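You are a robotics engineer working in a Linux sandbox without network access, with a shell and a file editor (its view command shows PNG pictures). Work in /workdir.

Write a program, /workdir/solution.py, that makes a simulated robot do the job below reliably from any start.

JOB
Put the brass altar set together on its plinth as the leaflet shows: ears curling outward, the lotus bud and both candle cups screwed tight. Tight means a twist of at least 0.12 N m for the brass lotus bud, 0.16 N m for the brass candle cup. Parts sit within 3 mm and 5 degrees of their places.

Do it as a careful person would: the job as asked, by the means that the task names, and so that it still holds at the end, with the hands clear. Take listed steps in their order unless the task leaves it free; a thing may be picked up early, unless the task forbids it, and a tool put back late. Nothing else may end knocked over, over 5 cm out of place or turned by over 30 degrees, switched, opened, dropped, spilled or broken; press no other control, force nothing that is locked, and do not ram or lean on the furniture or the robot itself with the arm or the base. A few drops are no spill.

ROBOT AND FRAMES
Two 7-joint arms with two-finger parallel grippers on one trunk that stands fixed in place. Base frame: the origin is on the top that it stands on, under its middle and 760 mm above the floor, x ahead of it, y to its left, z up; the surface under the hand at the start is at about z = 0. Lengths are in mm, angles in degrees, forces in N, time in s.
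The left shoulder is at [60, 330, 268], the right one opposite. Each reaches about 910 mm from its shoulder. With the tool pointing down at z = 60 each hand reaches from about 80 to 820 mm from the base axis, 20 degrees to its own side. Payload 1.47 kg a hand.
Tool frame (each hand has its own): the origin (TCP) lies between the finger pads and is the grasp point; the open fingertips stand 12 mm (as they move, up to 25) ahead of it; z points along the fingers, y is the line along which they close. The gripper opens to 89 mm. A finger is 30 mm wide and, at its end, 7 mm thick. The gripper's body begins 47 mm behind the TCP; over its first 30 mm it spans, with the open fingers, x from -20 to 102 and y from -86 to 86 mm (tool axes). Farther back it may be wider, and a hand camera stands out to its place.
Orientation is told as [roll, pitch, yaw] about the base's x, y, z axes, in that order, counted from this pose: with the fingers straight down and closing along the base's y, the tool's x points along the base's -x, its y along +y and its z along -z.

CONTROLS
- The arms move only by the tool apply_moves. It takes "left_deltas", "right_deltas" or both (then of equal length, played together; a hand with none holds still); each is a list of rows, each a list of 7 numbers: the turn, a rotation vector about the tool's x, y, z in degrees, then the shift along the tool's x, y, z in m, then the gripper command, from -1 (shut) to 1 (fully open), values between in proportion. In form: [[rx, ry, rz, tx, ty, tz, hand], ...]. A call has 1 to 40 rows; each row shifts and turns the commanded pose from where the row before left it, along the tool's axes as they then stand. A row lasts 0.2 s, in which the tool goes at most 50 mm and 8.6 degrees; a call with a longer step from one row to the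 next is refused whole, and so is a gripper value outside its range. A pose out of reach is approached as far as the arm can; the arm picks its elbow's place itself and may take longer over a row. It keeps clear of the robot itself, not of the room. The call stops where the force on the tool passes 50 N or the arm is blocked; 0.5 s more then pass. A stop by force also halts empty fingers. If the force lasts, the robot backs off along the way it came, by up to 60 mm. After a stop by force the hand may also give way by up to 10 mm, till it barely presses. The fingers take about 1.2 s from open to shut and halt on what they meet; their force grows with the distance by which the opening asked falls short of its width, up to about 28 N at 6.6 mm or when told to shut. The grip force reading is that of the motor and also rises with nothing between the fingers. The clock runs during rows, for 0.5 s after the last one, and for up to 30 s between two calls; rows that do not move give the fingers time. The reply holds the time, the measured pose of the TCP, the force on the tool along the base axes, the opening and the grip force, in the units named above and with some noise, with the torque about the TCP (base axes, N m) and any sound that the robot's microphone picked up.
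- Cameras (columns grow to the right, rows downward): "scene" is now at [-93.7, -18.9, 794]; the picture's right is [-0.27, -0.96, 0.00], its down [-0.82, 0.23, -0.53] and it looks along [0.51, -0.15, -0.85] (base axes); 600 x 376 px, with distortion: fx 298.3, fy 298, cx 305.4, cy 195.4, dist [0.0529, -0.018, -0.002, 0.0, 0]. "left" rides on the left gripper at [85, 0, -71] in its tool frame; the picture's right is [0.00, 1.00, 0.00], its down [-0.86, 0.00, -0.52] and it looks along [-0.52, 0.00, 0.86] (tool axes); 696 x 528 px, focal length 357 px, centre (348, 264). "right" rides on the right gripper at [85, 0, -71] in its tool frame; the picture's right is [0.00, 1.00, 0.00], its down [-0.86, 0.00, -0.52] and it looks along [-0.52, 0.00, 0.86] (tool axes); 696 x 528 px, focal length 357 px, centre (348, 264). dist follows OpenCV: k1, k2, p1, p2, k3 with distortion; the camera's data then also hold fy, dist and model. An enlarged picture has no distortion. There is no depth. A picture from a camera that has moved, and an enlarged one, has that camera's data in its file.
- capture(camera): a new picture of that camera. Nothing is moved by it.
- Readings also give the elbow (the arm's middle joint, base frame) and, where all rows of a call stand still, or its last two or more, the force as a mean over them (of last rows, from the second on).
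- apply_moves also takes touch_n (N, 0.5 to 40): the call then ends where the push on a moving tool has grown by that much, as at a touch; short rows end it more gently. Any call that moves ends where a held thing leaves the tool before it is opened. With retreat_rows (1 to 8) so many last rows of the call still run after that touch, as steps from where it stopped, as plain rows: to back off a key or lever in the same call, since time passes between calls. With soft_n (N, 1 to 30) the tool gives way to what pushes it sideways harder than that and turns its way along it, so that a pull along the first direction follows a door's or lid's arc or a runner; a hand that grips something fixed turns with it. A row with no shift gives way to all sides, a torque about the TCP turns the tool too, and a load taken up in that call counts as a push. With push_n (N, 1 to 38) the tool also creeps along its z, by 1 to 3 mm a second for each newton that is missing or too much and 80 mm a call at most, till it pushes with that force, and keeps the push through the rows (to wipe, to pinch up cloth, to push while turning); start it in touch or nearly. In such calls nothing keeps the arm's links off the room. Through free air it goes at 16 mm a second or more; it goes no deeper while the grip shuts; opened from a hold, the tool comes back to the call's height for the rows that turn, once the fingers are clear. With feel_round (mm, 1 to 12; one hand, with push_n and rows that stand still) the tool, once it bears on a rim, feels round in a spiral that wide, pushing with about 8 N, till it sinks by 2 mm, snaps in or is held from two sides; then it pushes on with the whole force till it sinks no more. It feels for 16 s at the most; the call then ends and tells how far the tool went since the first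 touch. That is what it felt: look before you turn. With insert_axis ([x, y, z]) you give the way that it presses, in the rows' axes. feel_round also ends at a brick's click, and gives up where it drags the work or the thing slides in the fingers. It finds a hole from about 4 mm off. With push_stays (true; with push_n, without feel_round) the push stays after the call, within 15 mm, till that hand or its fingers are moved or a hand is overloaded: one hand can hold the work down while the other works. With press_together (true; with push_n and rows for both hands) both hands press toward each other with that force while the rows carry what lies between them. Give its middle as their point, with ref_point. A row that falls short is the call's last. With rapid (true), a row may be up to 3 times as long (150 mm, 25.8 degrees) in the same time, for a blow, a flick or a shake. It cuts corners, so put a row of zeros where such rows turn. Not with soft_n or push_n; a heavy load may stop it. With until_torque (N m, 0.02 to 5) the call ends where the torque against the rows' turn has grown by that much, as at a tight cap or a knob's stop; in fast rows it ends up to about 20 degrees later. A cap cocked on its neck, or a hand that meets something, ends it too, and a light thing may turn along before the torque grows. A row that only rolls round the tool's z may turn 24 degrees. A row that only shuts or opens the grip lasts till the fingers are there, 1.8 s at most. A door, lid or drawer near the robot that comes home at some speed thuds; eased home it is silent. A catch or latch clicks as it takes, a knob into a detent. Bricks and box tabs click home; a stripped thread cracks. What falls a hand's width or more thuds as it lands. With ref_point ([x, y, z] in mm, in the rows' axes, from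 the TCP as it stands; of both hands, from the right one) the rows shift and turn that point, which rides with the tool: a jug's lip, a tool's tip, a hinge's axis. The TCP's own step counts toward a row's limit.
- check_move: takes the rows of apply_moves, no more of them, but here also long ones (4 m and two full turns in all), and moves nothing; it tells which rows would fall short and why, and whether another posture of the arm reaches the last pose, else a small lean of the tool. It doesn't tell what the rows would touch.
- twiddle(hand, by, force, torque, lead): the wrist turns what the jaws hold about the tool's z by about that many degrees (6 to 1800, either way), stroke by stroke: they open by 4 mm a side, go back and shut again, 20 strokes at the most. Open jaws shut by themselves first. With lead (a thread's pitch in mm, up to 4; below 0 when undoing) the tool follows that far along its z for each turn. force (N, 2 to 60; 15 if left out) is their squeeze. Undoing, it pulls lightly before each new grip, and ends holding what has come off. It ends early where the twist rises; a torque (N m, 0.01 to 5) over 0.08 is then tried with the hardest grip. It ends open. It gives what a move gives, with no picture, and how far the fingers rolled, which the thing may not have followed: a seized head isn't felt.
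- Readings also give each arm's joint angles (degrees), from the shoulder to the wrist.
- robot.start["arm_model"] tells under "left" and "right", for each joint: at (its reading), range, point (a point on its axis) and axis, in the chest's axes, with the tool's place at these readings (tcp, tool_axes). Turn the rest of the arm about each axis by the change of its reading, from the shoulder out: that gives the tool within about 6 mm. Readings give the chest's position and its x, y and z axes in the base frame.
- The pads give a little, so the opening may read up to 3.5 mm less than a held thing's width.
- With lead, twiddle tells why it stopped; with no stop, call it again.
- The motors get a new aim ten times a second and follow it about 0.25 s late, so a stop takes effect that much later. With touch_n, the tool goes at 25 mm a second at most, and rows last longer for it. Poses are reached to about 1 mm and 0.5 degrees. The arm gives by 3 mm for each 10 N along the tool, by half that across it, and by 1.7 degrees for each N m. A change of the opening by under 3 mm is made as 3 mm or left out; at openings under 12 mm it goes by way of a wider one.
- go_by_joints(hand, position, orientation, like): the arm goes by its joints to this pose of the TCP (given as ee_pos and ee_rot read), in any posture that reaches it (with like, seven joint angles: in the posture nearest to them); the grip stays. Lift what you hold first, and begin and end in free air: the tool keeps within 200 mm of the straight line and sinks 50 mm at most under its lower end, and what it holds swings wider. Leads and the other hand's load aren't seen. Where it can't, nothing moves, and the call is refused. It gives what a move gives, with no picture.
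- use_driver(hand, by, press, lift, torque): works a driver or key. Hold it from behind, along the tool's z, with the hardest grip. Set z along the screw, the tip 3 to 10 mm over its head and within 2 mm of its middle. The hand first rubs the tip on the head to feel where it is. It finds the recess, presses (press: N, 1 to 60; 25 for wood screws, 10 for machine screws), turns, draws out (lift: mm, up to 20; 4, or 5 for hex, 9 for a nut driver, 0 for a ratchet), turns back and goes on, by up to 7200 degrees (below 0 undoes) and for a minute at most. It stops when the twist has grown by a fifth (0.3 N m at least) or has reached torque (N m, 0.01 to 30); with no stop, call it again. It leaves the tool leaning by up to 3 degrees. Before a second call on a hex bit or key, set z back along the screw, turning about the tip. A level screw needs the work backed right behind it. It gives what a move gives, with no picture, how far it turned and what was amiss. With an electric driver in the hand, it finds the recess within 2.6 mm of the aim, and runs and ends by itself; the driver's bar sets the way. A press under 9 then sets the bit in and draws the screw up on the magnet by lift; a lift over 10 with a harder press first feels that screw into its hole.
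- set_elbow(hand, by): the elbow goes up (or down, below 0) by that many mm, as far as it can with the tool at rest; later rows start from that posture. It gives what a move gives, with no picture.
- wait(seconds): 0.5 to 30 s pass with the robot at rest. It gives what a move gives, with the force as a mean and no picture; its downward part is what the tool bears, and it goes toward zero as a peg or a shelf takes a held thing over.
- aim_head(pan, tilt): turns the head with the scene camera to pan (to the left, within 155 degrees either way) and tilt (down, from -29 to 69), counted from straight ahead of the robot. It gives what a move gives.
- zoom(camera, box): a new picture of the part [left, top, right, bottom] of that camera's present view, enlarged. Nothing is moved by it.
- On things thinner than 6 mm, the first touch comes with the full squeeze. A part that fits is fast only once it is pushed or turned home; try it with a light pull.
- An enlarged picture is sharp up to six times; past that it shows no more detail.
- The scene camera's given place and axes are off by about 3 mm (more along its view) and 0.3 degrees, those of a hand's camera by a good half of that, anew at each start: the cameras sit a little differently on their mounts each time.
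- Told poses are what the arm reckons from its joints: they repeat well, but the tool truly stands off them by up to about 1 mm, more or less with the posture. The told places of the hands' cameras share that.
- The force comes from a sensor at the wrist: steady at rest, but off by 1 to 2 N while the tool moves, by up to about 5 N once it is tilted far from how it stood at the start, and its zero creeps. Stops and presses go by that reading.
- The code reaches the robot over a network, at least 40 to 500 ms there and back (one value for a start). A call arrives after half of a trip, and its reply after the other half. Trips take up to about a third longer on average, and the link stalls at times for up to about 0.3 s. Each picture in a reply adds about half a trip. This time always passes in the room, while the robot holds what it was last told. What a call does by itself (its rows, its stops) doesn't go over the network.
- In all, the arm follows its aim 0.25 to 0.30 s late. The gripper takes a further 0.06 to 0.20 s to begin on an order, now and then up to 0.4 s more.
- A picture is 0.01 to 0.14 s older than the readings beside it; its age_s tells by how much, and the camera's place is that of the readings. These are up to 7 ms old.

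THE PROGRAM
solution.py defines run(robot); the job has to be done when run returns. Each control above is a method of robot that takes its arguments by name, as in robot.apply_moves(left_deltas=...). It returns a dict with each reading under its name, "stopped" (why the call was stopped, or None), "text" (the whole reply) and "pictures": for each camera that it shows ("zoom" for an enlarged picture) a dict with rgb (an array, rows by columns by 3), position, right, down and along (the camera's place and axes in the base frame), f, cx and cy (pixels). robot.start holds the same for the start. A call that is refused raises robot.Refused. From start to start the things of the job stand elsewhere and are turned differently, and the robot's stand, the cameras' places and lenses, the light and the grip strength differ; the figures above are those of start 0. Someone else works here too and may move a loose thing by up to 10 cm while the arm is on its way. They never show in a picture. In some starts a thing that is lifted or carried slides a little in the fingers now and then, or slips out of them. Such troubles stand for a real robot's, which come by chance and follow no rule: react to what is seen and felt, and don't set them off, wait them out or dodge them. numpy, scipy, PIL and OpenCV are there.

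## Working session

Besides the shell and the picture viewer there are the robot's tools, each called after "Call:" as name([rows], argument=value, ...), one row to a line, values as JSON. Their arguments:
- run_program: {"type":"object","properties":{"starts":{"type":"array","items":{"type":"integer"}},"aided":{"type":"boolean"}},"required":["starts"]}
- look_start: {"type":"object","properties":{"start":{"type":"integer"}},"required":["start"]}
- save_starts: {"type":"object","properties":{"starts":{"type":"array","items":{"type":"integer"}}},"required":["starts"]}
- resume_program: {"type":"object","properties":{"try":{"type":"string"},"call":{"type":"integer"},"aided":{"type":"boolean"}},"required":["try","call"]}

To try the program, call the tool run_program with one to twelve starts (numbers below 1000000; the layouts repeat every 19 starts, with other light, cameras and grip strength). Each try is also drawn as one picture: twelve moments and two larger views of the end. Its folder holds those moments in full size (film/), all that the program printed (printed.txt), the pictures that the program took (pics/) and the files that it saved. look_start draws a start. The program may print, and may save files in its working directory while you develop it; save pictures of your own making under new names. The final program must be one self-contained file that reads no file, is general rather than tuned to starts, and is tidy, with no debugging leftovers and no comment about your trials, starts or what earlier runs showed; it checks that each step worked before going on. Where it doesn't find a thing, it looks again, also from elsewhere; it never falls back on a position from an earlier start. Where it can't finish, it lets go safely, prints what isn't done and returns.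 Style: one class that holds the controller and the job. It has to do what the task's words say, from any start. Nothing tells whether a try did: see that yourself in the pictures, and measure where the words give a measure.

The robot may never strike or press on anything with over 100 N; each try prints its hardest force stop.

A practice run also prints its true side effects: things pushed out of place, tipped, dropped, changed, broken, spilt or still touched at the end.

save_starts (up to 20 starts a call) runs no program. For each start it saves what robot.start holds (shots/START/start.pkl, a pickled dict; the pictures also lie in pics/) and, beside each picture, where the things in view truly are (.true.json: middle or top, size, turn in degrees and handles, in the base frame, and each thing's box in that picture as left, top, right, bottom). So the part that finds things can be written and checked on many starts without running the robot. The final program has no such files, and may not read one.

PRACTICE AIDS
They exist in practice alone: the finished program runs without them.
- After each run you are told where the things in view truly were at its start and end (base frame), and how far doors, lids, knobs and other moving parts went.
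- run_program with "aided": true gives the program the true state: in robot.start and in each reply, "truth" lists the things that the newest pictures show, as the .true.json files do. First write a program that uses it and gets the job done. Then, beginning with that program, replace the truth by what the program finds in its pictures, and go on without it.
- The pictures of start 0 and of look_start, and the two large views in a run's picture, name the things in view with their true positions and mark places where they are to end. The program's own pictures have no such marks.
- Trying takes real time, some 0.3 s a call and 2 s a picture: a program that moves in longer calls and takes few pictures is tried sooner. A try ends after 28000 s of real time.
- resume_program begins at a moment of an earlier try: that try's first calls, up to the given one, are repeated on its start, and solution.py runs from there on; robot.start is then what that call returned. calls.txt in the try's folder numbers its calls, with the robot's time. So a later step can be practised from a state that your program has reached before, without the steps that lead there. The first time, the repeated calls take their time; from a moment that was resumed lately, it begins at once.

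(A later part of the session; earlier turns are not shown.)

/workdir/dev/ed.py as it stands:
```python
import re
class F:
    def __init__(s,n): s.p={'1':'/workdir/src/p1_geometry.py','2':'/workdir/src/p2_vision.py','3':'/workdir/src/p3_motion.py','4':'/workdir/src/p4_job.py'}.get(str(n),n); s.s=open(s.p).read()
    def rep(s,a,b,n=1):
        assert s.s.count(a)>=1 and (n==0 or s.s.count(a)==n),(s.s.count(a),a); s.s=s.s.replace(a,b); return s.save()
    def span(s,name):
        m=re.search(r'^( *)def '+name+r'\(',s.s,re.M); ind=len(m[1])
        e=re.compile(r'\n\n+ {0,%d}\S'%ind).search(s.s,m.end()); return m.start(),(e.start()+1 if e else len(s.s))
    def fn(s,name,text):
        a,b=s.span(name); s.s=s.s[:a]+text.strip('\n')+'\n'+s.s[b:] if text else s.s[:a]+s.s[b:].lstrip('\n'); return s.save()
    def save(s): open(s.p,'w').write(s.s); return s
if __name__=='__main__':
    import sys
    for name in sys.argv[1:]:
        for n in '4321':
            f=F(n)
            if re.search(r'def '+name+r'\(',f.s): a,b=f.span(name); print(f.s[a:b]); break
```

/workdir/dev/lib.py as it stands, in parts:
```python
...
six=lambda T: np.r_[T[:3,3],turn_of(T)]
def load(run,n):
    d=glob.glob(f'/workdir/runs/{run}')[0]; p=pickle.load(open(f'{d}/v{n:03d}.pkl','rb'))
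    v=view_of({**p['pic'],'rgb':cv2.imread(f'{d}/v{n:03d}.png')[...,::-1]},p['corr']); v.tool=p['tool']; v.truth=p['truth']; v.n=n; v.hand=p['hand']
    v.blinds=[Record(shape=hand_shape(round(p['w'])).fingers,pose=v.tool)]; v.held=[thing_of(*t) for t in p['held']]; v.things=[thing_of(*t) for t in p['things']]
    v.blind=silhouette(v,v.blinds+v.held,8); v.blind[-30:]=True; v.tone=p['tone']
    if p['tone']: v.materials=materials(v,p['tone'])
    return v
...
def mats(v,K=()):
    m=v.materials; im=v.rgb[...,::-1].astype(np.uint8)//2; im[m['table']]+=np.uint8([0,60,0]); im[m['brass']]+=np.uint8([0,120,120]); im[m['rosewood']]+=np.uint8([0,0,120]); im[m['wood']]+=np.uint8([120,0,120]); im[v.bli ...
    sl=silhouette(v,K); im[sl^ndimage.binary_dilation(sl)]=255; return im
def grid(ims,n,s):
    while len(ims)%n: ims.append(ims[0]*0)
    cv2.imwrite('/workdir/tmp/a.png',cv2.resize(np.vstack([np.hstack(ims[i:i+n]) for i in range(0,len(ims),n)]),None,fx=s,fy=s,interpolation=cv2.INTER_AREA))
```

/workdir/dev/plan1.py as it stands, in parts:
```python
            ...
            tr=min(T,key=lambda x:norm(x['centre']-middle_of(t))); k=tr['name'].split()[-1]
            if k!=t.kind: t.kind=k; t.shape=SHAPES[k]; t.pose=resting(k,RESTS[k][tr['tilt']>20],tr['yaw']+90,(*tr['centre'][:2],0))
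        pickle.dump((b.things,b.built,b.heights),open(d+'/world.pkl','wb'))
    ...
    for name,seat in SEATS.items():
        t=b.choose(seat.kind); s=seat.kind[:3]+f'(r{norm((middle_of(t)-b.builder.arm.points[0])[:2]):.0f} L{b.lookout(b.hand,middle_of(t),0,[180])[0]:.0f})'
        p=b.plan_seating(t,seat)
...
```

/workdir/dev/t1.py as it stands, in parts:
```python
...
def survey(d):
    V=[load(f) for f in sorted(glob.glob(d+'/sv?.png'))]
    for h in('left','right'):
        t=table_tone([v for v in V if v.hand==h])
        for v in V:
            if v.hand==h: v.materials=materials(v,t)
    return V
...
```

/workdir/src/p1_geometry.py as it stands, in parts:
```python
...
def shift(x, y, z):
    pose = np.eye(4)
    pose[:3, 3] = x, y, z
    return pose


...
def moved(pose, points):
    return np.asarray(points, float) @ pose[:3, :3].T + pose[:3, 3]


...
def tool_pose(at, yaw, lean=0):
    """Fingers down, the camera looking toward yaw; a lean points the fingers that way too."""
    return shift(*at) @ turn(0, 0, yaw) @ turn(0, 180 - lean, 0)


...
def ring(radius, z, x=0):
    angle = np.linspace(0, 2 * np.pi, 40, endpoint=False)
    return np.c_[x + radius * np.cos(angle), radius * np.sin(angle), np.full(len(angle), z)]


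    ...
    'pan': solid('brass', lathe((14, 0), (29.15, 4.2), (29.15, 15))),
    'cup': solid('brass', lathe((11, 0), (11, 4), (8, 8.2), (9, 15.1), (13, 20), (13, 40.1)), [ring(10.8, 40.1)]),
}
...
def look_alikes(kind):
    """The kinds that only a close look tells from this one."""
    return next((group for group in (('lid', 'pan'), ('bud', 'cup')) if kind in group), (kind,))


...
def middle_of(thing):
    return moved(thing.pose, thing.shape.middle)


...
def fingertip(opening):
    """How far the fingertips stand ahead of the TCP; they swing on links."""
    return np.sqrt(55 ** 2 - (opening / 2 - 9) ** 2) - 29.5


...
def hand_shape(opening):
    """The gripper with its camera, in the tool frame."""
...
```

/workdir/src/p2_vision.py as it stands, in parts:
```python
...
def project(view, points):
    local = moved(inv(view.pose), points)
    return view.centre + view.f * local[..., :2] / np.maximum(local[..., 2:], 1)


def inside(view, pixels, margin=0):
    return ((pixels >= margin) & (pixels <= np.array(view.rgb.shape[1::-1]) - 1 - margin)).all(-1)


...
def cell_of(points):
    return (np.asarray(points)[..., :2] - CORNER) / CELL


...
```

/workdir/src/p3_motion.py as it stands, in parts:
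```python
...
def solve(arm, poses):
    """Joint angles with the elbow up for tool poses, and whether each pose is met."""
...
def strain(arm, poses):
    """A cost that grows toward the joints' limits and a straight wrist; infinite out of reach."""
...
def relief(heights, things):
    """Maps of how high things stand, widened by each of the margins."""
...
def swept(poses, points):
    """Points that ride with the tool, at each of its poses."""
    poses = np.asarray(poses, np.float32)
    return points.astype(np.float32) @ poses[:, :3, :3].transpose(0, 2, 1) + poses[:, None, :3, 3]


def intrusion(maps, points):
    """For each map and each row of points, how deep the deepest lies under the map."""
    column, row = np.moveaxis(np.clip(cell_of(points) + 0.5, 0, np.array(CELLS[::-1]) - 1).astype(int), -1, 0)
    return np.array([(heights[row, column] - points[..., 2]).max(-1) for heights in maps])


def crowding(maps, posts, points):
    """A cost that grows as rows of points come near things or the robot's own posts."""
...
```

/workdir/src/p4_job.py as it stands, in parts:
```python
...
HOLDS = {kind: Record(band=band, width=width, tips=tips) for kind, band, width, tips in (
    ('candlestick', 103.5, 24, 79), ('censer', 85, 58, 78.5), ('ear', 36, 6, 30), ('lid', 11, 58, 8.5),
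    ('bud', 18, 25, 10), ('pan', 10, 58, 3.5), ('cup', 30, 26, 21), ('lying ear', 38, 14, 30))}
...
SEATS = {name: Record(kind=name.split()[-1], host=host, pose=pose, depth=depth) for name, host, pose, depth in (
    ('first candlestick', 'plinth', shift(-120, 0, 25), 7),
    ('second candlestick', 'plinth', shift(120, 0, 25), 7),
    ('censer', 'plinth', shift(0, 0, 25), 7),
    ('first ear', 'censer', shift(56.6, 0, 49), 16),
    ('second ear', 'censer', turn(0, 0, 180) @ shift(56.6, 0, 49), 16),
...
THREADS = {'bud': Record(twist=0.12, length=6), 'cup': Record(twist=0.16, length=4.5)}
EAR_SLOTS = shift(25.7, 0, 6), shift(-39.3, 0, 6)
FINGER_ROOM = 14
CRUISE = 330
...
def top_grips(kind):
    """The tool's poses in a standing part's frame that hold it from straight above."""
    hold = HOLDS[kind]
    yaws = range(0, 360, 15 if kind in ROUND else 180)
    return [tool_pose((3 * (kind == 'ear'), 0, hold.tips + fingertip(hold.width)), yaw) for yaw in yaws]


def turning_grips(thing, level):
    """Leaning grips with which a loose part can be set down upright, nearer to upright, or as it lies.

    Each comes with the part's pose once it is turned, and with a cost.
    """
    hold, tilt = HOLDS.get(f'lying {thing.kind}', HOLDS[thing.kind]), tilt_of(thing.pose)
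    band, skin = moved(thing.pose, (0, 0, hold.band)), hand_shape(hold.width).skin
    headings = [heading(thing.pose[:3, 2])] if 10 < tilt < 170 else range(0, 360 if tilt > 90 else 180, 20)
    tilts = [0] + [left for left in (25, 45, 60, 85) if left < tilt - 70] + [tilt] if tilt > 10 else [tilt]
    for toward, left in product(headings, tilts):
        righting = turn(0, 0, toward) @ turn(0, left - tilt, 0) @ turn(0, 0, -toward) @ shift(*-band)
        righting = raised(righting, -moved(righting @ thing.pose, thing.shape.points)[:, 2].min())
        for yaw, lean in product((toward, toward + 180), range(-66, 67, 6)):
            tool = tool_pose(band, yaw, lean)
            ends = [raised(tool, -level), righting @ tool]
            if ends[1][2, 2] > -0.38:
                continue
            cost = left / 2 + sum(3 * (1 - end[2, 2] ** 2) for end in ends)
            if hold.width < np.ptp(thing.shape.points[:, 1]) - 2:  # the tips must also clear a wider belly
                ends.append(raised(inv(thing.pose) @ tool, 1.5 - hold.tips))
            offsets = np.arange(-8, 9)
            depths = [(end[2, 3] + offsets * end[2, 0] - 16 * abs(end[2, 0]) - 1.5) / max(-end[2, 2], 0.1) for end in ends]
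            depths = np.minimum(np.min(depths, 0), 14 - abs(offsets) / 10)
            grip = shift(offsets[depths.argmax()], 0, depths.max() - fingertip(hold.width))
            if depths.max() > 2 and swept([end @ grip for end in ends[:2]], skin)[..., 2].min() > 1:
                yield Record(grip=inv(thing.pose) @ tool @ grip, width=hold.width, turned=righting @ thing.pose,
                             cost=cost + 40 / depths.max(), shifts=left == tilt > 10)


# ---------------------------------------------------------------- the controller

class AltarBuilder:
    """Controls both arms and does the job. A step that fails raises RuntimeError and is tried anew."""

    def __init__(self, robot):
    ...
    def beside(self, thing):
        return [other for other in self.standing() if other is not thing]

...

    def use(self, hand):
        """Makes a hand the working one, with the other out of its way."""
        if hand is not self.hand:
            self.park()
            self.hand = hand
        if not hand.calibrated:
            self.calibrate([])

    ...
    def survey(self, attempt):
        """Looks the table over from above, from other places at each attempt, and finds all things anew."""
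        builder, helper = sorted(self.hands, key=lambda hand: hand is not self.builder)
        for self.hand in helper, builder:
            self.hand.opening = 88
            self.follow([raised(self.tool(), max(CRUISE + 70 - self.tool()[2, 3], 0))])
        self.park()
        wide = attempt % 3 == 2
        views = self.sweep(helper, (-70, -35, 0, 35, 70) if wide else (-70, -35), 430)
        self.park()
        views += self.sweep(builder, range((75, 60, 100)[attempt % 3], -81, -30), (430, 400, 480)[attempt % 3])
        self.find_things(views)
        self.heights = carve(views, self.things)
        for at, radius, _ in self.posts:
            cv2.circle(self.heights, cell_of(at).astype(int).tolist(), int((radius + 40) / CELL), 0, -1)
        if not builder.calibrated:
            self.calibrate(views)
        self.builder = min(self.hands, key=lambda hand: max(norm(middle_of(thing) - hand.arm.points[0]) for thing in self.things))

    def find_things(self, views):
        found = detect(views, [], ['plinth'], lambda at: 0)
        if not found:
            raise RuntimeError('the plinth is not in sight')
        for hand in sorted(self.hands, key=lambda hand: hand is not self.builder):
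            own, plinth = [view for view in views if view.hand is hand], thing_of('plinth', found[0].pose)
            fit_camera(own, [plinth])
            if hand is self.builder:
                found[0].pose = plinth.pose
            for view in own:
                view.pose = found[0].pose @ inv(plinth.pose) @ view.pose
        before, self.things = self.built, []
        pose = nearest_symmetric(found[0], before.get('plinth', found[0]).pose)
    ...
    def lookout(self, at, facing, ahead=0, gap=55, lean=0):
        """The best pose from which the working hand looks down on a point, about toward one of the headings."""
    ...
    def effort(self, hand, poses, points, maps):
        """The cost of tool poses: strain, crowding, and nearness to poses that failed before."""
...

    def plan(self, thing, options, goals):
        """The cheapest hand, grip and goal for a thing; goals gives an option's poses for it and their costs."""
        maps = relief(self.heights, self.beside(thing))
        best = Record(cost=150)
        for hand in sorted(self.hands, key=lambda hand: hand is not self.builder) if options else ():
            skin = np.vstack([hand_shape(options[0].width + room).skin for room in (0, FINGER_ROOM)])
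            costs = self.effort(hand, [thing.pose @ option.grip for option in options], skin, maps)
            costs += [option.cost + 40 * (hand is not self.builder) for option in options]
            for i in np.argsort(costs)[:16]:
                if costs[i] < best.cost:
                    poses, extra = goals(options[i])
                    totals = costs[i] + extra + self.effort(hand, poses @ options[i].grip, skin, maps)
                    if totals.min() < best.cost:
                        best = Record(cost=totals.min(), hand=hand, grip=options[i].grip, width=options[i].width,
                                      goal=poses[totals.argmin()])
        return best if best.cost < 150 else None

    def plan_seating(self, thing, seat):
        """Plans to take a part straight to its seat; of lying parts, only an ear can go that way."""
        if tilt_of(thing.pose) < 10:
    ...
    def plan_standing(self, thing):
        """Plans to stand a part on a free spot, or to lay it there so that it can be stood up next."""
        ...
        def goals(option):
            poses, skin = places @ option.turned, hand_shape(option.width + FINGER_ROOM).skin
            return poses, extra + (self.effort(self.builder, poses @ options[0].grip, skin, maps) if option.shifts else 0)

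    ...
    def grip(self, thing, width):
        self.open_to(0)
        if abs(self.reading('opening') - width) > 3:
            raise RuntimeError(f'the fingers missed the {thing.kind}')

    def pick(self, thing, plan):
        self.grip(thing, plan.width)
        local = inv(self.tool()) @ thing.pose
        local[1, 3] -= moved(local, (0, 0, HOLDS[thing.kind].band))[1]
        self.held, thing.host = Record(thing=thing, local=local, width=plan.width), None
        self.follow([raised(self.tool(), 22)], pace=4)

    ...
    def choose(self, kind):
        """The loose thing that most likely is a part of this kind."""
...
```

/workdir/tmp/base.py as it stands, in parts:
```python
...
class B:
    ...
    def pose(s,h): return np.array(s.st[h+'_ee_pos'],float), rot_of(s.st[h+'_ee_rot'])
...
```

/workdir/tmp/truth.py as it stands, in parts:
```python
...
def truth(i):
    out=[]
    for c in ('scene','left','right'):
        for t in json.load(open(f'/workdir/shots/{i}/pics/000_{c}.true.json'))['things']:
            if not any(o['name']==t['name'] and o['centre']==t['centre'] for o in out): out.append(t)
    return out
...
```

```bash
cd /workdir/dev; python3 - <<'E'
from ed import *
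F(1).rep("ring(10.8, 40.1)","ring(10.5, 40.1)")
F('/workdir/dev/plan1.py').rep(" L{b.lookout(b.hand,middle_of(t),0,[180])[0]:.0f}","")
E
cat > t2.py <<'E'
from lib import *
def world(d):
    n=int(d.split('start')[1])%19
    b=AltarBuilder(Record(start=pickle.load(open(f'/workdir/shots/{n}/start.pkl','rb')))); b.things,b.built,b.heights=pickle.load(open(d+'/world.pkl','rb')); return b
def upto(b,last):
    for name,seat in SEATS.items():
        t=b.choose(seat.kind)
        if name==last: return t,seat
        t.pose=b.built[seat.host].pose@seat.pose; t.host=b.built[seat.host]; b.built[name]=t
ims=[]
for d,last in (('../runs/012_start26','bud'),('../runs/013_start37','first ear'),('../runs/013_start37','second ear')):
    b=world(d); t,seat=upto(b,last); maps=relief(b.heights,b.beside(t))
    im=cv2.applyColorMap(np.clip(relief(b.heights,b.things)[0]*1.5,0,255).astype(np.uint8),cv2.COLORMAP_TURBO); cv2.circle(im,cell_of(middle_of(t)).astype(int).tolist(),14,(255,255,255),1); ims.append(im[250:750,180:650])
    print(last,middle_of(t),six(t.pose),six(b.built['plinth'].pose))
    if last=='bud':
        ops=list(turning_grips(t,0)); skin=np.vstack([hand_shape(25+r).skin for r in (0,14)])
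        P=np.array([t.pose@o.grip for o in ops]); S=strain(b.hand.arm,P); I=intrusion(maps,swept(P,skin))
        for o,p,s,i in zip(ops,P,S,I.T): print(o.shifts,round(o.cost),p[:3,2],p[:3,0],round(s,1),i)
    else:
        for g in top_grips('ear'):
            P=np.array([t.pose@g,b.built[seat.host].pose@seat.pose@g]); print(strain(b.hand.arm,P),solve(b.hand.arm,P),strain(b.hands[0].arm,P),intrusion(maps,swept(P,hand_shape(20).skin)).T)
grid(ims,3,0.9)
E
python3 t2.py
```

```text
bud [ 386.   -206.     12.45] [ 398.2  -221.28   12.45   36.76 -105.   -105.  ] [382.16 -78.2    0.     0.01  -0.   133.61]
False 8 [ 0.57 -0.71 -0.41] [ 0.25 -0.32  0.91] 7.0 [105.12 111.93 119.73 134.35]
False 10 [ 0.54 -0.68 -0.5 ] [ 0.31 -0.39  0.87] 5.1 [ 95.3 103.1 110.9 127.5]
False 12 [ 0.5  -0.63 -0.59] [ 0.37 -0.46  0.81] 3.5 [ 85.59  88.09 103.48 120.58]
False 12 [ 0.25 -0.32 -0.91] [-0.57  0.71 -0.41] 0.1 [ 21.24  28.49  86.98 100.43]
False 14 [ 0.31 -0.39 -0.87] [-0.54  0.68 -0.5 ] 0.0 [ 33.84  43.54  89.47 102.53]
False 15 [ 0.37 -0.46 -0.81] [-0.5   0.63 -0.59] 0.0 [ 50.44  54.46  93.16 105.75]
True 54 [ 0.57 -0.71 -0.41] [ 0.25 -0.32  0.91] 7.1 [105.76 112.57 120.37 130.7 ]
True 54 [ 0.54 -0.68 -0.5 ] [ 0.31 -0.39  0.87] 5.1 [ 95.57  98.07 109.56 123.57]
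True 54 [ 0.5  -0.63 -0.59] [ 0.37 -0.46  0.81] 3.4 [ 83.1   88.35 103.74 118.25]
True 54 [ 0.46 -0.58 -0.67] [ 0.42 -0.52  0.74] 2.3 [ 71.45  73.95  98.46 116.14]
True 53 [ 0.42 -0.52 -0.74] [ 0.46 -0.58  0.67] 1.7 [ 60.54  63.04  97.27 109.59]
True 52 [ 0.37 -0.46 -0.81] [ 0.5  -0.63  0.59] 1.0 [ 50.49  52.99  93.21 106.1 ]
True 51 [ 0.31 -0.39 -0.87] [ 0.54 -0.68  0.5 ] 0.3 [ 19.49  36.72  89.84 106.43]
True 51 [ 0.25 -0.32 -0.91] [ 0.57 -0.71  0.41] 0.1 [ -2.41  23.96  87.2  104.36]
True 50 [ 0.19 -0.24 -0.95] [ 0.59 -0.74  0.31] 0.8 [-2.45 24.34 85.3  99.4 ]
True 49 [ 0.13 -0.16 -0.98] [ 0.61 -0.76  0.21] 1.0 [-2.48 24.84 61.44 98.5 ]
True 49 [ 0.07 -0.08 -0.99] [ 0.62 -0.78  0.1 ] 0.7 [-2.49 26.45 67.76 94.83]
True 49 [-0.  0. -1.] [ 0.62 -0.78 -0.  ] 0.2 [-2.5  26.12 84.27 98.79]
True 49 [-0.07  0.08 -0.99] [ 0.62 -0.78 -0.1 ] 0.2 [21.05 28.13 69.43 96.63]
True 49 [-0.13  0.16 -0.98] [ 0.61 -0.76 -0.21] 0.0 [-0.48 28.47 69.69 95.62]
True 50 [-0.19  0.24 -0.95] [ 0.59 -0.74 -0.31] 0.0 [ 3.92 29.59 70.68 96.64]
True 51 [-0.25  0.32 -0.91] [ 0.57 -0.71 -0.41] 0.0 [14.13 29.32 70.58 95.39]
True 51 [-0.31  0.39 -0.87] [ 0.54 -0.68 -0.5 ] 0.0 [12.18 26.14 72.13 97.8 ]
True 52 [-0.37  0.46 -0.81] [ 0.5  -0.63 -0.59] 0.0 [-2.31 28.1  68.47 97.74]
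True 54 [-0.57  0.71 -0.41] [-0.25  0.32  0.91] 5.0 [13.16 24.41 36.75 65.43]
True 54 [-0.54  0.68 -0.5 ] [-0.31  0.39  0.87] 4.4 [ 9.2  24.01 36.57 88.31]
True 54 [-0.5   0.63 -0.59] [-0.37  0.46  0.81] 3.7 [ 6.65 23.71 36.4  88.17]
True 54 [-0.46  0.58 -0.67] [-0.42  0.52  0.74] 3.0 [ 2.07 23.53 37.87 93.67]
True 53 [-0.42  0.52 -0.74] [-0.46  0.58  0.67] 2.3 [ 8.92 23.47 67.16 94.71]
True 52 [-0.37  0.46 -0.81] [-0.5   0.63  0.59] 1.9 [-2.31 28.1  71.61 96.81]
True 51 [-0.31  0.39 -0.87] [-0.54  0.68  0.5 ] 1.5 [15.18 28.81 70.44 97.8 ]
True 51 [-0.25  0.32 -0.91] [-0.57  0.71  0.41] 1.0 [14.13 27.15 68.05 96.38]
True 50 [-0.19  0.24 -0.95] [-0.59  0.74  0.31] 0.4 [-2.45 29.59 70.68 96.99]
True 49 [-0.13  0.16 -0.98] [-0.61  0.76  0.21] 0.0 [ 8.76 28.47 69.69 92.69]
True 49 [-0.07  0.08 -0.99] [-0.62  0.78  0.1 ] 0.2 [21.05 28.13 69.43 96.86]
True 49 [ 0. -0. -1.] [-0.62  0.78 -0.  ] 0.1 [-2.5  28.57 69.9  96.39]
True 49 [ 0.07 -0.08 -0.99] [-0.62  0.78 -0.1 ] 0.7 [-2.49 26.45 67.76 94.83]
True 49 [ 0.13 -0.16 -0.98] [-0.61  0.76 -0.21] 1.0 [-2.48 24.84 61.44 98.14]
True 50 [ 0.19 -0.24 -0.95] [-0.59  0.74 -0.31] 0.8 [-2.45 24.34 85.3  99.05]
True 51 [ 0.25 -0.32 -0.91] [-0.57  0.71 -0.41] 0.1 [ -2.41  23.96  87.2  104.36]
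True 51 [ 0.31 -0.39 -0.87] [-0.54  0.68 -0.5 ] 0.0 [ 19.49  36.72  89.84 106.43]
True 52 [ 0.37 -0.46 -0.81] [-0.5   0.63 -0.59] 0.0 [ 50.49  52.99  93.21 105.8 ]
first ear [ 642. -636.    3.] [ 680.75 -644.68    3.     53.04  -90.04  -90.04] [ 352.93 -478.58   -0.01    0.01   -0.    136.38]
[22.9   2.66] (array([[-25.18,  80.48,  -0.54,  96.33,   3.74, -86.78, -89.66],
       [-23.25, -32.4 ,   0.01, 163.62,   0.01,  48.79,  20.38]]), array([ True,  True])) [inf inf] [[178.77 181.27 201.77 207.77]
 [ -2.58  -0.08   3.42  26.02]]
[22.9   5.48] (array([[ -25.19,   80.44,   -0.54,   96.36,    3.74,  -86.78,   90.34],
       [ -23.26,  -32.42,   -0.  ,  163.64,   -0.  ,   48.79, -159.64]]), array([ True,  True])) [inf inf] [[178.77 181.27 201.77 207.77]
 [ -2.58  -0.08   3.42  26.02]]
second ear [ 585.66 -604.22   44.1 ] [ 595.48 -609.62    6.      0.      0.    151.2 ] [ 352.93 -478.58   -0.01    0.01   -0.    136.38]
[0.   5.03] (array([[ -27.55,   36.17,    0.  ,   94.68,    0.  ,   49.15,    1.26],
       [ -29.43,   -7.44,   -0.  ,  142.8 ,    0.  ,   44.65, -165.81]]), array([ True,  True])) [inf inf] [[-36.68 -36.68 -35.47  58.52]
 [-15.77  -0.07   3.43  26.03]]
[13.79  0.  ] (array([[ -27.56,   36.17,   -0.  ,   94.69,    0.01,   49.14, -178.76],
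       [ -29.42,   -7.43,    0.01,  142.79,    0.  ,   44.65,   14.21]]), array([ True,  True])) [inf inf] [[-36.68 -36.68 -36.68  58.52]
 [-15.77  -0.07   3.43  26.03]]
```

View /workdir/tmp/a.png

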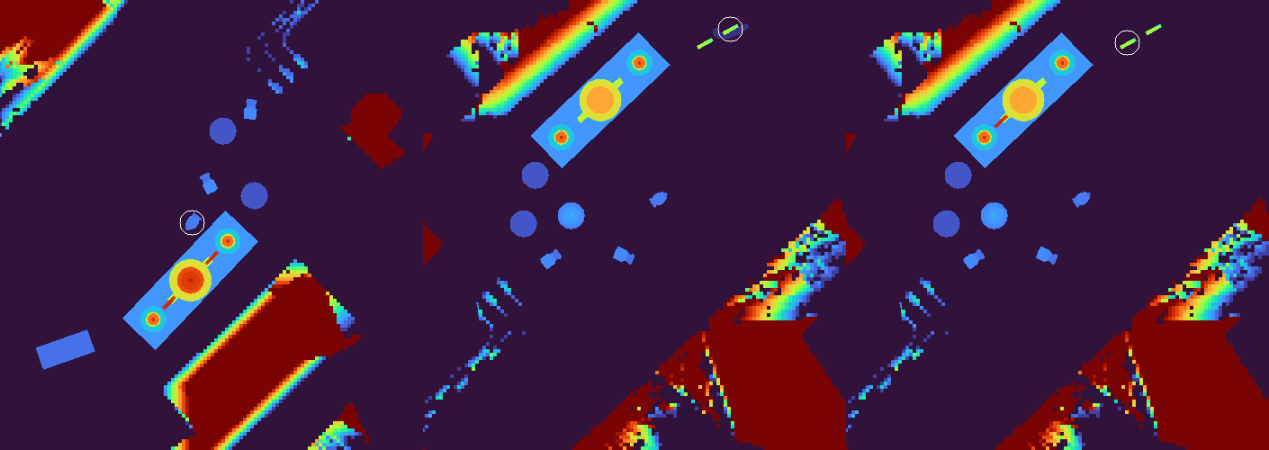

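```bash
cd /workdir/dev; cat t1.py | head -30; cat > t3.py <<'E'
import t1
from lib import *
d='../runs/013_start37'
b=AltarBuilder(Record(start=pickle.load(open(f'/workdir/shots/18/start.pkl','rb'))))
V=t1.survey(d)
for v in V: v.hand=b.hands[v.hand=='right']; v.held=[]; v.tone=(0,.1)
b.find_things(V); print([(t.kind,middle_of(t).round()) for t in b.things])
T=pickle.load(open(d+'/truth.pkl','rb')); bl=[t for t in T if 'block' in t['name']][0]; print(bl)
ims=[]
for v in V:
    p=project(v,np.array(bl['centre']))
    if inside(v,p,20):
        ims+=[cv2.getRectSubPix(x,(200,200),tuple(map(float,p))) for x in (v.rgb[...,::-1].astype(np.uint8).copy(),mats(v))]
grid(ims,4,1.5)
E
python3 t3.py
```

```text
import sys,glob,pickle,time
exec(open('/workdir/src/p1_geometry.py').read()+open('/workdir/src/p2_vision.py').read())
np.set_printoptions(precision=2,suppress=True,linewidth=200)
def load(f,corr=np.eye(4),w=89):
    p=pickle.load(open(f[:-4]+'.pkl','rb')); p['rgb']=cv2.imread(f)[...,::-1]; v=view_of(p,corr); v.hand=h=p['hand']; v.truth=p['truth']
    T=shift(*p['st'][h+'_ee_pos']); T[:3,:3]=Rotation.from_euler('xyz',p['st'][h+'_ee_rot'],degrees=True).as_matrix(); v.tool=T@turn(0,180,0)
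    v.blinds=[Record(shape=hand_shape(round(p['st'][h+'_opening'])).fingers,pose=v.tool)]
    v.blind=silhouette(v,v.blinds,8); v.blind[-30:]=True
    return v
def survey(d):
    V=[load(f) for f in sorted(glob.glob(d+'/sv?.png'))]
    for h in('left','right'):
        t=table_tone([v for v in V if v.hand==h])
        for v in V:
            if v.hand==h: v.materials=materials(v,t)
    return V
if __name__=='__main__':
  ims=[]
  for d in sys.argv[1:]:
    t0=time.time(); V=survey(d); T=pickle.load(open(d+'/truth.pkl','rb')); K=[]
    K+=detect(V,K,['plinth'],lambda a:0)
    fit_camera([load(f) for f in sorted(glob.glob(d+'/cal?.png'))]+[v for v in V if v.hand=='right'],K); p=K[0].pose
    fit_camera([v for v in V if v.hand=='left'],K)
    for v in V:
        if v.hand=='left': v.pose=p@inv(K[0].pose)@v.pose
    K[0].pose=p
    K+=detect(V,K,['block'],lambda a:0)
    B=K[-1]; best=max(([thing_of('ear',B.pose@turn(0,0,a)@shift(x,0,6)) for x in(25.7,-39.3)] for a in(0,180)),key=lambda E:sum(support(V,e,[]) or 0 for e in E)); K+=best
    K+=detect(V,K,['censer','lid','bud']+['candlestick','pan','cup']*2,lambda a:0)
    out=[]
[('plinth', array([ 353., -479.,   16.])), ('block', array([ 618., -622.,   11.])), ('ear', array([ 586., -604.,   44.])), ('ear', array([ 643., -636.,   44.])), ('censer', array([ 428., -376.,   46.])), ('candlestick', array([ 546., -468.,   61.])), ('candlestick', array([ 552., -162.,   61.])), ('pan', array([ 208., -314.,    8.])), ('lid', array([ 288., -222.,   22.])), ('pan', array([ 182., -204.,    8.])), ('cup', array([ 244., -126.,   13.])), ('bud', array([ 484., -260.,   12.])), ('cup', array([ 406., -132.,   13.]))]Traceback (most recent call last):
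  File "/workdir/dev/t3.py", line 8, in <module>
    T=pickle.load(open(d+'/truth.pkl','rb')); bl=[t for t in T if 'block' in t['name']][0]; print(bl)
                                                 ~~~~~~~~~~~~~~~~~~~~~~~~~~~~~~~~~~~~~~^^^
IndexError: list index out of range
```

View /workdir/tmp/a.png

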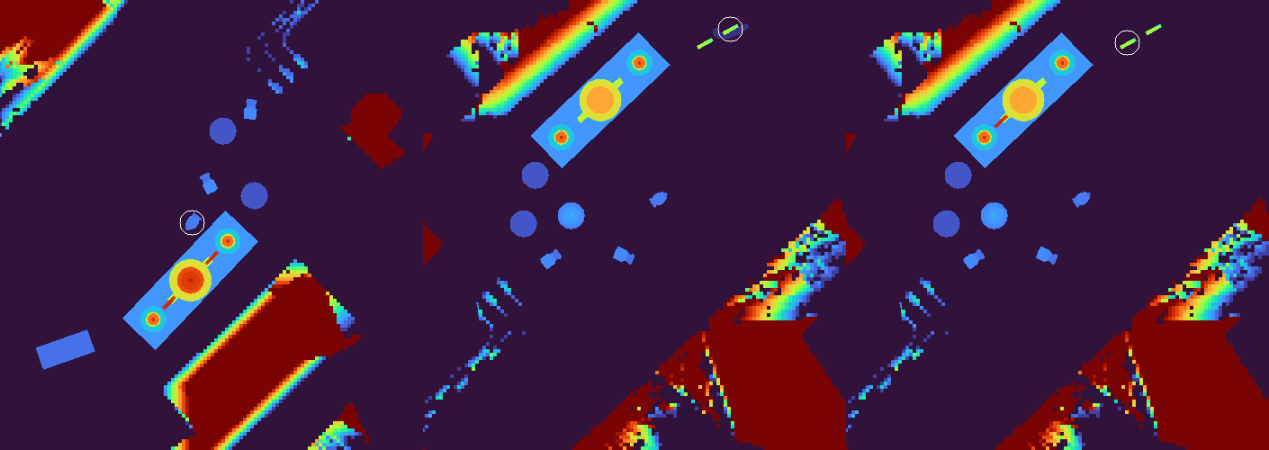

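```bash
cd /workdir/dev; python3 - <<'E'
from ed import *
f=F(4)
f.rep("FINGER_ROOM = 14","FINGER_ROOM = 12")
f.rep('''cost=cost + 40 / depths.max(), shifts=left == tilt > 10)
''','''cost=cost + 40 / depths.max(), shifts=left == tilt > 10)
    if thing.kind in THREADS and 10 < tilt < 170:
        length = round(thing.shape.points[:, 2].max())
        for across in (90, -90):
            tool = tool_pose((*middle_of(thing)[:2], level + 4 + fingertip(length)), headings[0] + across)
            yield Record(grip=inv(thing.pose) @ tool, width=length, cost=55, shifts=True,
                         turned=shift(*-middle_of(thing)[:2], -level) @ thing.pose)
''')
f.rep("""    Each comes with the part's pose once it is turned, and with a cost.""","""    Each comes with the part's pose once it is turned, and with a cost. A lying bud or cup can
    also be shifted by its ends.""")
f.fn('plan','''
    def plan(self, thing, options, goals):
        """The cheapest hand, grip and goal for a thing; goals gives an option's poses for it and their costs."""
        maps = relief(self.heights, self.beside(thing))
        best = Record(cost=150)
        for hand, width in product(self.by_rank(), sorted({option.width for option in options})):
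            skin = np.vstack([hand_shape(width + room).skin for room in (0, FINGER_ROOM)])
            alike = [option for option in options if option.width == width]
            costs = self.effort(hand, [thing.pose @ option.grip for option in alike], skin, maps)
            costs += [option.cost + 40 * (hand is not self.builder) for option in alike]
            for i in np.argsort(costs)[:16]:
                if costs[i] < best.cost:
                    poses, extra = goals(alike[i])
                    totals = costs[i] + extra + self.effort(hand, poses @ alike[i].grip, skin, maps)
                    if totals.min() < best.cost:
                        best = Record(cost=totals.min(), hand=hand, grip=alike[i].grip, width=width,
                                      goal=poses[totals.argmin()])
        return best if best.cost < 150 else None
''')
f.rep("        builder, helper = sorted(self.hands, key=lambda hand: hand is not self.builder)","        builder, helper = self.by_rank()")
f.rep("        for hand in sorted(self.hands, key=lambda hand: hand is not self.builder):","        for hand in self.by_rank():")
f.rep('''    def use(self, hand):''','''    def by_rank(self):
        """The hand that builds, then the one that only fetches."""
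        return sorted(self.hands, key=lambda hand: hand is not self.builder)

    def use(self, hand):''')
f.rep("moved(local, (0, 0, HOLDS[thing.kind].band))[1]","moved(local, plan.grip[:3, 3])[1]")
F('/workdir/dev/plan1.py').rep("if k!=t.kind:","if k!=t.kind and k in look_alikes(t.kind):").rep("v.held=[]","v.held=[]; v.tone=(0,.1)")
E
rm ../runs/013_start37/world.pkl; python3 plan1.py ../runs/012_* ../runs/013_* 2>&1 | cut -c1-260
```

```text
0 7s 
2 5s 
3 10s lid(r238) 28r | cup(r258) S63r:42/42 S8r:36/47 2r
4 7s 
5 4s cup(r198) S55r:36/36 S8r:42/41 2r
6 5s 
7 13s bud(r349) S70r:0/0 S14r:66/24 6r | cup(r364) S48r:0/0 S8r:36/47 2r
8 7s bud(r182) S66r:36/36 S13r:66/24 6r
9 9s cup(r272) S52r:18/18 S8r:42/41 2r
10 4s 
11 6s 
13 6s bud(r209) S59r:24/24 S11r:66/24 6r
15 6s 
18 6s 
1 6s 
5 4s cup(r198) S55r:36/36 S8r:42/41 2r
6 10s pan(r114) S!!! S!!! !!! | pan(r240) S112r:0/0 S102r:0/0 !!!
```

```bash
cd /workdir/dev; cat > t3.py <<'E'
import t1
from lib import *
d='../runs/013_start44'
b=AltarBuilder(Record(start=pickle.load(open(f'/workdir/shots/6/start.pkl','rb'))))
V=t1.survey(d)
for v in V: v.hand=b.hands[v.hand=='right']; v.held=[]; v.tone=(0,.1)
b.find_things(V); print([(t.kind,middle_of(t).round()) for t in b.things])
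T=pickle.load(open(d+'/truth.pkl','rb')); print([(t['name'],t['centre']) for t in T])
grid([mats(v,b.things) for v in V],3,0.6)
E
python3 t3.py
```

```text
[('plinth', array([ 348., -500.,   16.])), ('block', array([ 544., -658.,   11.])), ('ear', array([ 509., -646.,   44.])), ('ear', array([ 571., -667.,   44.])), ('censer', array([ 444., -410.,   46.])), ('pan', array([ 130., -240.,    8.])), ('lid', array([ 514., -346.,   22.])), ('candlestick', array([ 346., -320.,   61.])), ('pan', array([ 278., -230.,    8.])), ('candlestick', array([ 414., -144.,   61.])), ('cup', array([ 174., -134.,   13.])), ('cup', array([ 418., -280.,   13.])), ('bud', array([ 498., -192.,   12.]))]
[('rosewood plinth', [347.0, -500.0, 16.0]), ('brass censer', [442.0, -409.0, 47.0]), ('brass ear', [568.0, -667.0, 44.0]), ('brass ear', [507.0, -644.0, 44.0]), ('censer lid', [513.0, -347.0, 23.0]), ('brass candlestick', [344.0, -319.0, 62.0]), ('brass drip pan', [279.0, -228.0, 8.0]), ('brass candlestick', [415.0, -145.0, 62.0]), ('brass drip pan', [131.0, -237.0, 8.0]), ('brass lotus bud', [494.0, -192.0, 13.0]), ('brass candle cup', [417.0, -280.0, 13.0]), ('brass candle cup', [174.0, -133.0, 13.0]), ('altar set leaflet', [162.0, -662.0, 133.0]), ('blue plug', [152.0, -66.0, 7.0]), ('yellow plug', [126.0, -35.0, 7.0]), ('green plug', [100.0, -5.0, 7.0]), ('slotted block', [541.0, -657.0, 11.0])]
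```

View /workdir/tmp/a.png

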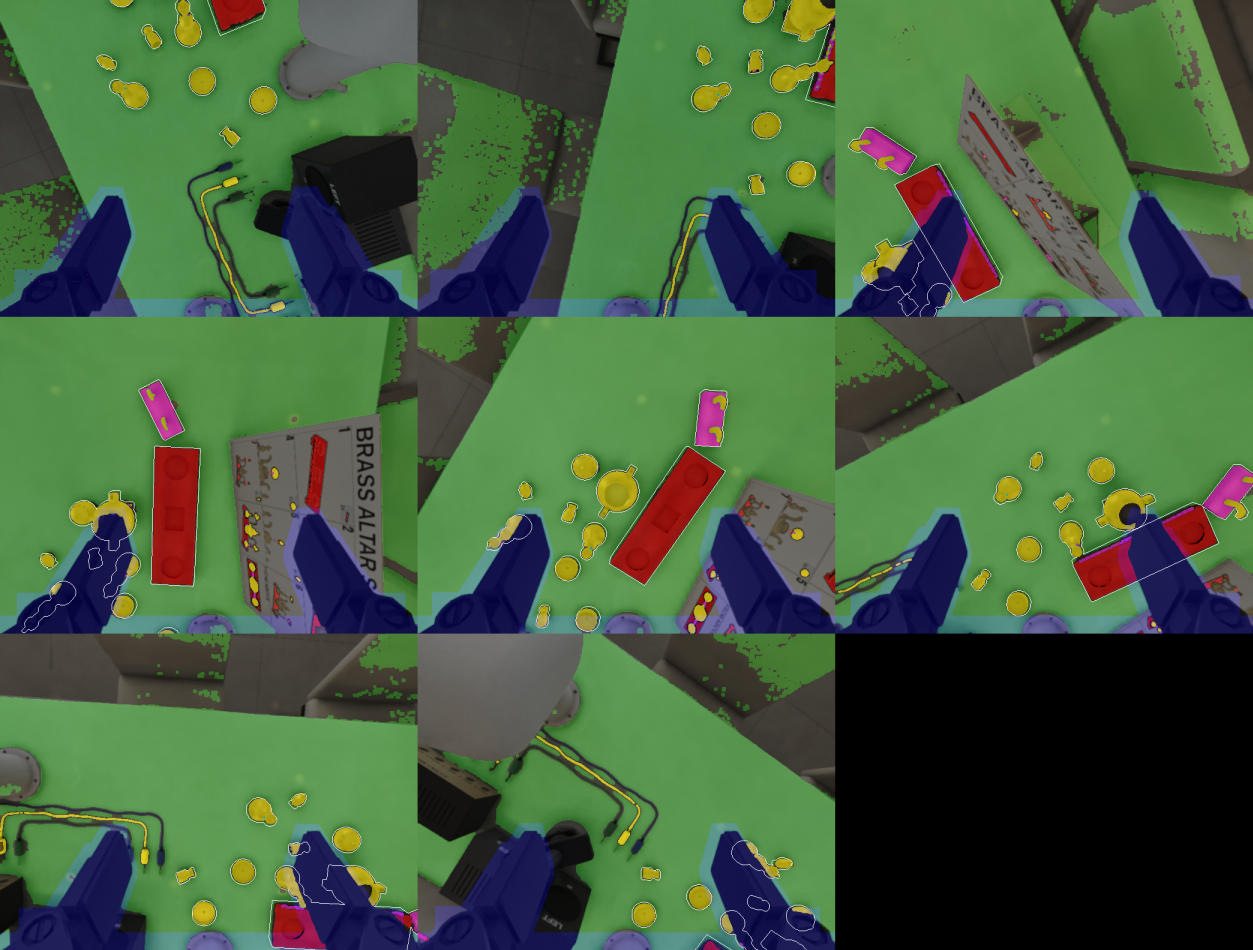

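```bash
cd /workdir/dev; cat >> lib.py <<'E'
def world(d):
    n=int(d.split('start')[1])%19
    b=AltarBuilder(Record(start=pickle.load(open(f'/workdir/shots/{n}/start.pkl','rb')))); b.things,b.built,b.heights=pickle.load(open(d+'/world.pkl','rb')); return b
def state(f):
    b=AltarBuilder.__new__(AltarBuilder); vars(b).update(pickle.load(open(glob.glob('/workdir/runs/'+f)[0],'rb'))); return b
def upto(b,last):
    for name,seat in SEATS.items():
        t=b.choose(seat.kind)
        if name==last: return t,seat
        t.pose=b.built[seat.host].pose@seat.pose; t.host=b.built[seat.host]; b.built[name]=t
def hmap(b):
    return cv2.applyColorMap(np.clip(relief(b.heights,b.things)[0]*1.2,0,255).astype(np.uint8),cv2.COLORMAP_TURBO)[150:800,150:650].transpose(1,0,2)[::-1,::-1].copy()
E
cat > t3.py <<'E'
from lib import *
ims=[]
for d in ('../runs/012_start25','../runs/013_start44'):
    b=world(d); print([(t.kind,middle_of(t).round().tolist()) for t in b.things]); 
    t,seat=upto(b,'second pan'); ims.append(hmap(b)); maps=relief(b.heights,b.beside(t))
    P=np.array([b.built[seat.host].pose@seat.pose@g for g in top_grips('pan')]); print(P[0][:3,3],strain(b.hand.arm,P)); print(intrusion(maps,swept(P,hand_shape(70).skin)).round())
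grid(ims,2,1)
E
python3 t3.py
```

```text
[('plinth', [348.0, -500.0, 16.0]), ('block', [542.0, -658.0, 11.0]), ('ear', [569.0, -667.0, 44.0]), ('ear', [507.0, -646.0, 44.0]), ('censer', [444.0, -410.0, 46.0]), ('candlestick', [416.0, -144.0, 61.0]), ('pan', [132.0, -236.0, 8.0]), ('pan', [280.0, -228.0, 8.0]), ('candlestick', [346.0, -320.0, 61.0]), ('cup', [174.0, -132.0, 13.0]), ('bud', [496.0, -192.0, 12.0]), ('cup', [418.0, -280.0, 13.0]), ('lid', [514.0, -348.0, 22.0])]
[ 268.84 -409.78  156.01] [ 4.96  4.96  4.96  4.96  4.95  4.95  4.95  4.95  4.95  4.96  4.96  5.2   6.7  10.76 17.75  8.69  6.23  4.97  4.97  4.97  4.97  4.97  4.97  4.96]
[[-38. -71. -71. -52.  13.  13.  13.  13.  13. -52. -71. -71. -71. -71. -71. -52.  13.  13.  13.  13.  13. -52. -71. -71.]
 [-28. -35. -49. -49.  16.  16.  16.  16.  16. -49. -49. -52. -52. -52. -49. -49.  16.  16.  16.  16.  16. -49. -49. -35.]
 [-25. -25. -46.  19.  19.  19.  19.  19.  19.  19. -46. -46. -46. -46. -46.  19.  19.  19.  19.  19.  19.  19. -46. -25.]
 [  6.   6.  25.  25.  25.  25.  25.  25.  25.  25.  25.   6.   6.   6.  25.  25.  25.  25.  25.  25.  25.  25.  25.   6.]]
[('plinth', [348.0, -500.0, 16.0]), ('block', [544.0, -658.0, 11.0]), ('ear', [509.0, -646.0, 44.0]), ('ear', [571.0, -667.0, 44.0]), ('censer', [444.0, -410.0, 46.0]), ('pan', [130.0, -240.0, 8.0]), ('lid', [514.0, -346.0, 22.0]), ('candlestick', [346.0, -320.0, 61.0]), ('pan', [278.0, -230.0, 8.0]), ('candlestick', [414.0, -144.0, 61.0]), ('cup', [174.0, -134.0, 13.0]), ('cup', [418.0, -280.0, 13.0]), ('bud', [498.0, -192.0, 12.0])]
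[ 268.67 -409.95  156.03] [ 4.97  4.96  4.96  4.96  4.96  4.96  4.96  4.96  4.96  4.96  4.96  5.22  6.72 10.85 17.6   8.64  6.22  4.97  4.97  4.97  4.97  4.97  4.97  4.97]
[[-38. -71. -71. -52.  13.  13.  13.  13.  13. -52. -71. -71. -71. -71. -71. -52.  13.  13.  13.  13.  13. -52. -71. -71.]
 [-28. -35. -49. -49.  16.  16.  16.  16.  16. -49. -49. -52. -52. -52. -49. -49.  16.  16.  16.  16.  16. -49. -49. -35.]
 [-25. -25. -46.  19.  19.  19.  19.  19.  19.  19. -46. -46. -46. -46. -46.  19.  19.  19.  19.  19.  19.  19. -46. -25.]
 [  6.   6.  25.  25.  25.  25.  25.  25.  25.  25.  25.   6.   6.   6.  25.  25.  25.  25.  25.  25.  25.  25.  25.   6.]]
```

View /workdir/tmp/a.png

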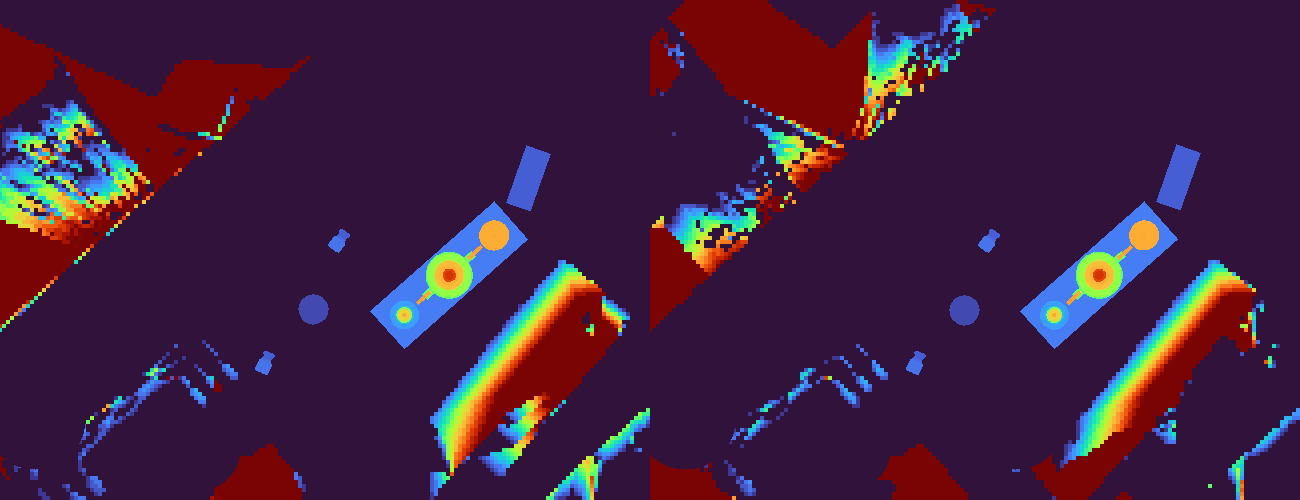

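```bash
cd /workdir/dev; cat > t3.py <<'E'
from lib import *
for d in ('../runs/012_start25','../runs/013_start44'):
  for last in ('first pan','second pan'):
    b=world(d); t,seat=upto(b,last); maps=relief(b.heights,b.beside(t)); print(d,last,middle_of(t),six(t.pose))
    p=b.plan_seating(t,seat); print(' seat',p and (p.cost,p.hand.name)); p=b.plan_standing(t); print(' stand',p and (p.cost,p.hand.name,(t.pose@p.grip)[:3,2],solve(p.hand.arm,[t.pose@p.grip])))
    skin=np.vstack([hand_shape(58+r).skin for r in (0,12)])
    P=np.array([t.pose@g for g in top_grips('pan')])
    for h in b.hands: print(strain(h.arm,P).round())
    print(crowding(maps,b.posts,swept(P,skin)).round()); print(intrusion(maps,swept(P,skin))[0].round())
    c=cell_of(middle_of(t)).astype(int); print(b.heights[c[1]-40:c[1]+40:4,c[0]-40:c[0]+40:4].max())
E
python3 t3.py
```

```text
../runs/012_start25 first pan [ 132.   -236.      7.55] [ 132.   -236.      0.      0.      0.     -9.96]
 seat None
 stand (np.float64(24.449308871423316), 'right', array([-0.45, -0.38, -0.81]), (array([[ 50.13,  -8.25,  -4.12, 167.45,   3.69,  56.67,   3.22]]), array([ True])))
[ 0.  0.  0.  0.  0.  0.  0.  0.  0.  0.  0.  0.  0.  0.  0.  0.  0.  1.  4. 13.  6.  2.  0.  0.]
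[inf inf inf inf inf inf inf inf inf inf inf inf inf inf inf inf inf inf inf inf inf inf inf inf]
[inf inf inf inf inf inf inf inf inf inf inf inf inf inf inf inf inf inf inf inf inf inf inf inf]
[-4. -4. -4. -4. -4. -4. -4. -4. -4. -4. -4. -4. -4. -4. -4. -4. -4. -4. -4. -4. -4. -4. -4. -4.]
0.0
../runs/012_start25 second pan [ 280.   -228.      7.55] [ 280.   -228.      0.      0.      0.     -9.96]
 seat (np.float64(15.81658843011279), 'right')
 stand (np.float64(8.711321383503515), 'right', array([-0.38, -0.14, -0.91]), (array([[ 24.62,   0.59,  -0.88, 154.01,   2.02,  49.37,   2.11]]), array([ True])))
[ 0.  0.  0.  0.  0.  0.  0.  0.  0.  0.  0.  0.  0.  0.  0.  0.  0.  0.  1.  4. 14.  5.  2.  0.]
[10. 12. 20. 17. 11. 10.  9.  9.  9.  9.  9.  9.  9.  9.  9.  9.  9.  9.  9.  9.  9.  9.  9.  9.]
[0. 0. 0. 0. 0. 0. 0. 0. 0. 0. 0. 0. 0. 0. 0. 0. 0. 0. 0. 0. 0. 0. 0. 0.]
[-4. -4. -4. -4. -4. -4. -4. -4. -4. -4. -4. -4. -4. -4. -4. -4. -4. -4. -4. -4. -4. -4. -4. -4.]
0.0
../runs/013_start44 first pan [ 130.  -240.     7.5] [ 130.   -240.     15.    179.32  -15.64   -0.  ]
 seat None
 stand None
[inf inf inf inf inf inf inf inf inf inf inf inf inf inf inf inf inf inf inf inf inf inf inf inf]
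[inf inf inf inf inf inf inf inf inf inf inf inf inf inf inf inf inf inf inf inf inf inf inf inf]
[inf inf inf inf inf inf inf inf inf inf inf inf inf inf inf inf inf inf inf inf inf inf inf inf]
[305. 305. 305. 305. 305. 305. 305. 305. 305. 305. 305. 305. 305. 305. 305. 305. 305. 305. 305. 305. 305. 305. 305. 305.]
0.0
../runs/013_start44 second pan [ 278.  -230.     7.5] [ 278.   -230.     15.    179.32   15.64    0.  ]
 seat None
 stand (np.float64(112.22212943058513), 'right', array([ 0., -0., -1.]), (array([[  23.37,  -14.25,    0.  ,  174.08,   -0.01,   20.17, -136.62]]), array([ True])))
[inf inf inf inf inf inf inf inf inf inf inf inf inf inf inf inf inf inf inf inf inf inf inf inf]
[inf inf inf inf inf inf inf inf inf inf inf inf inf inf inf inf inf inf inf inf inf inf inf inf]
[inf inf inf inf inf inf inf inf inf inf inf inf inf inf inf inf inf inf inf inf inf inf inf inf]
[305. 305. 305. 305. 305. 305. 305. 305. 305. 305. 305. 305. 305. 305. 305. 305. 305. 305. 305. 305. 305. 305. 305. 305.]
0.0
```

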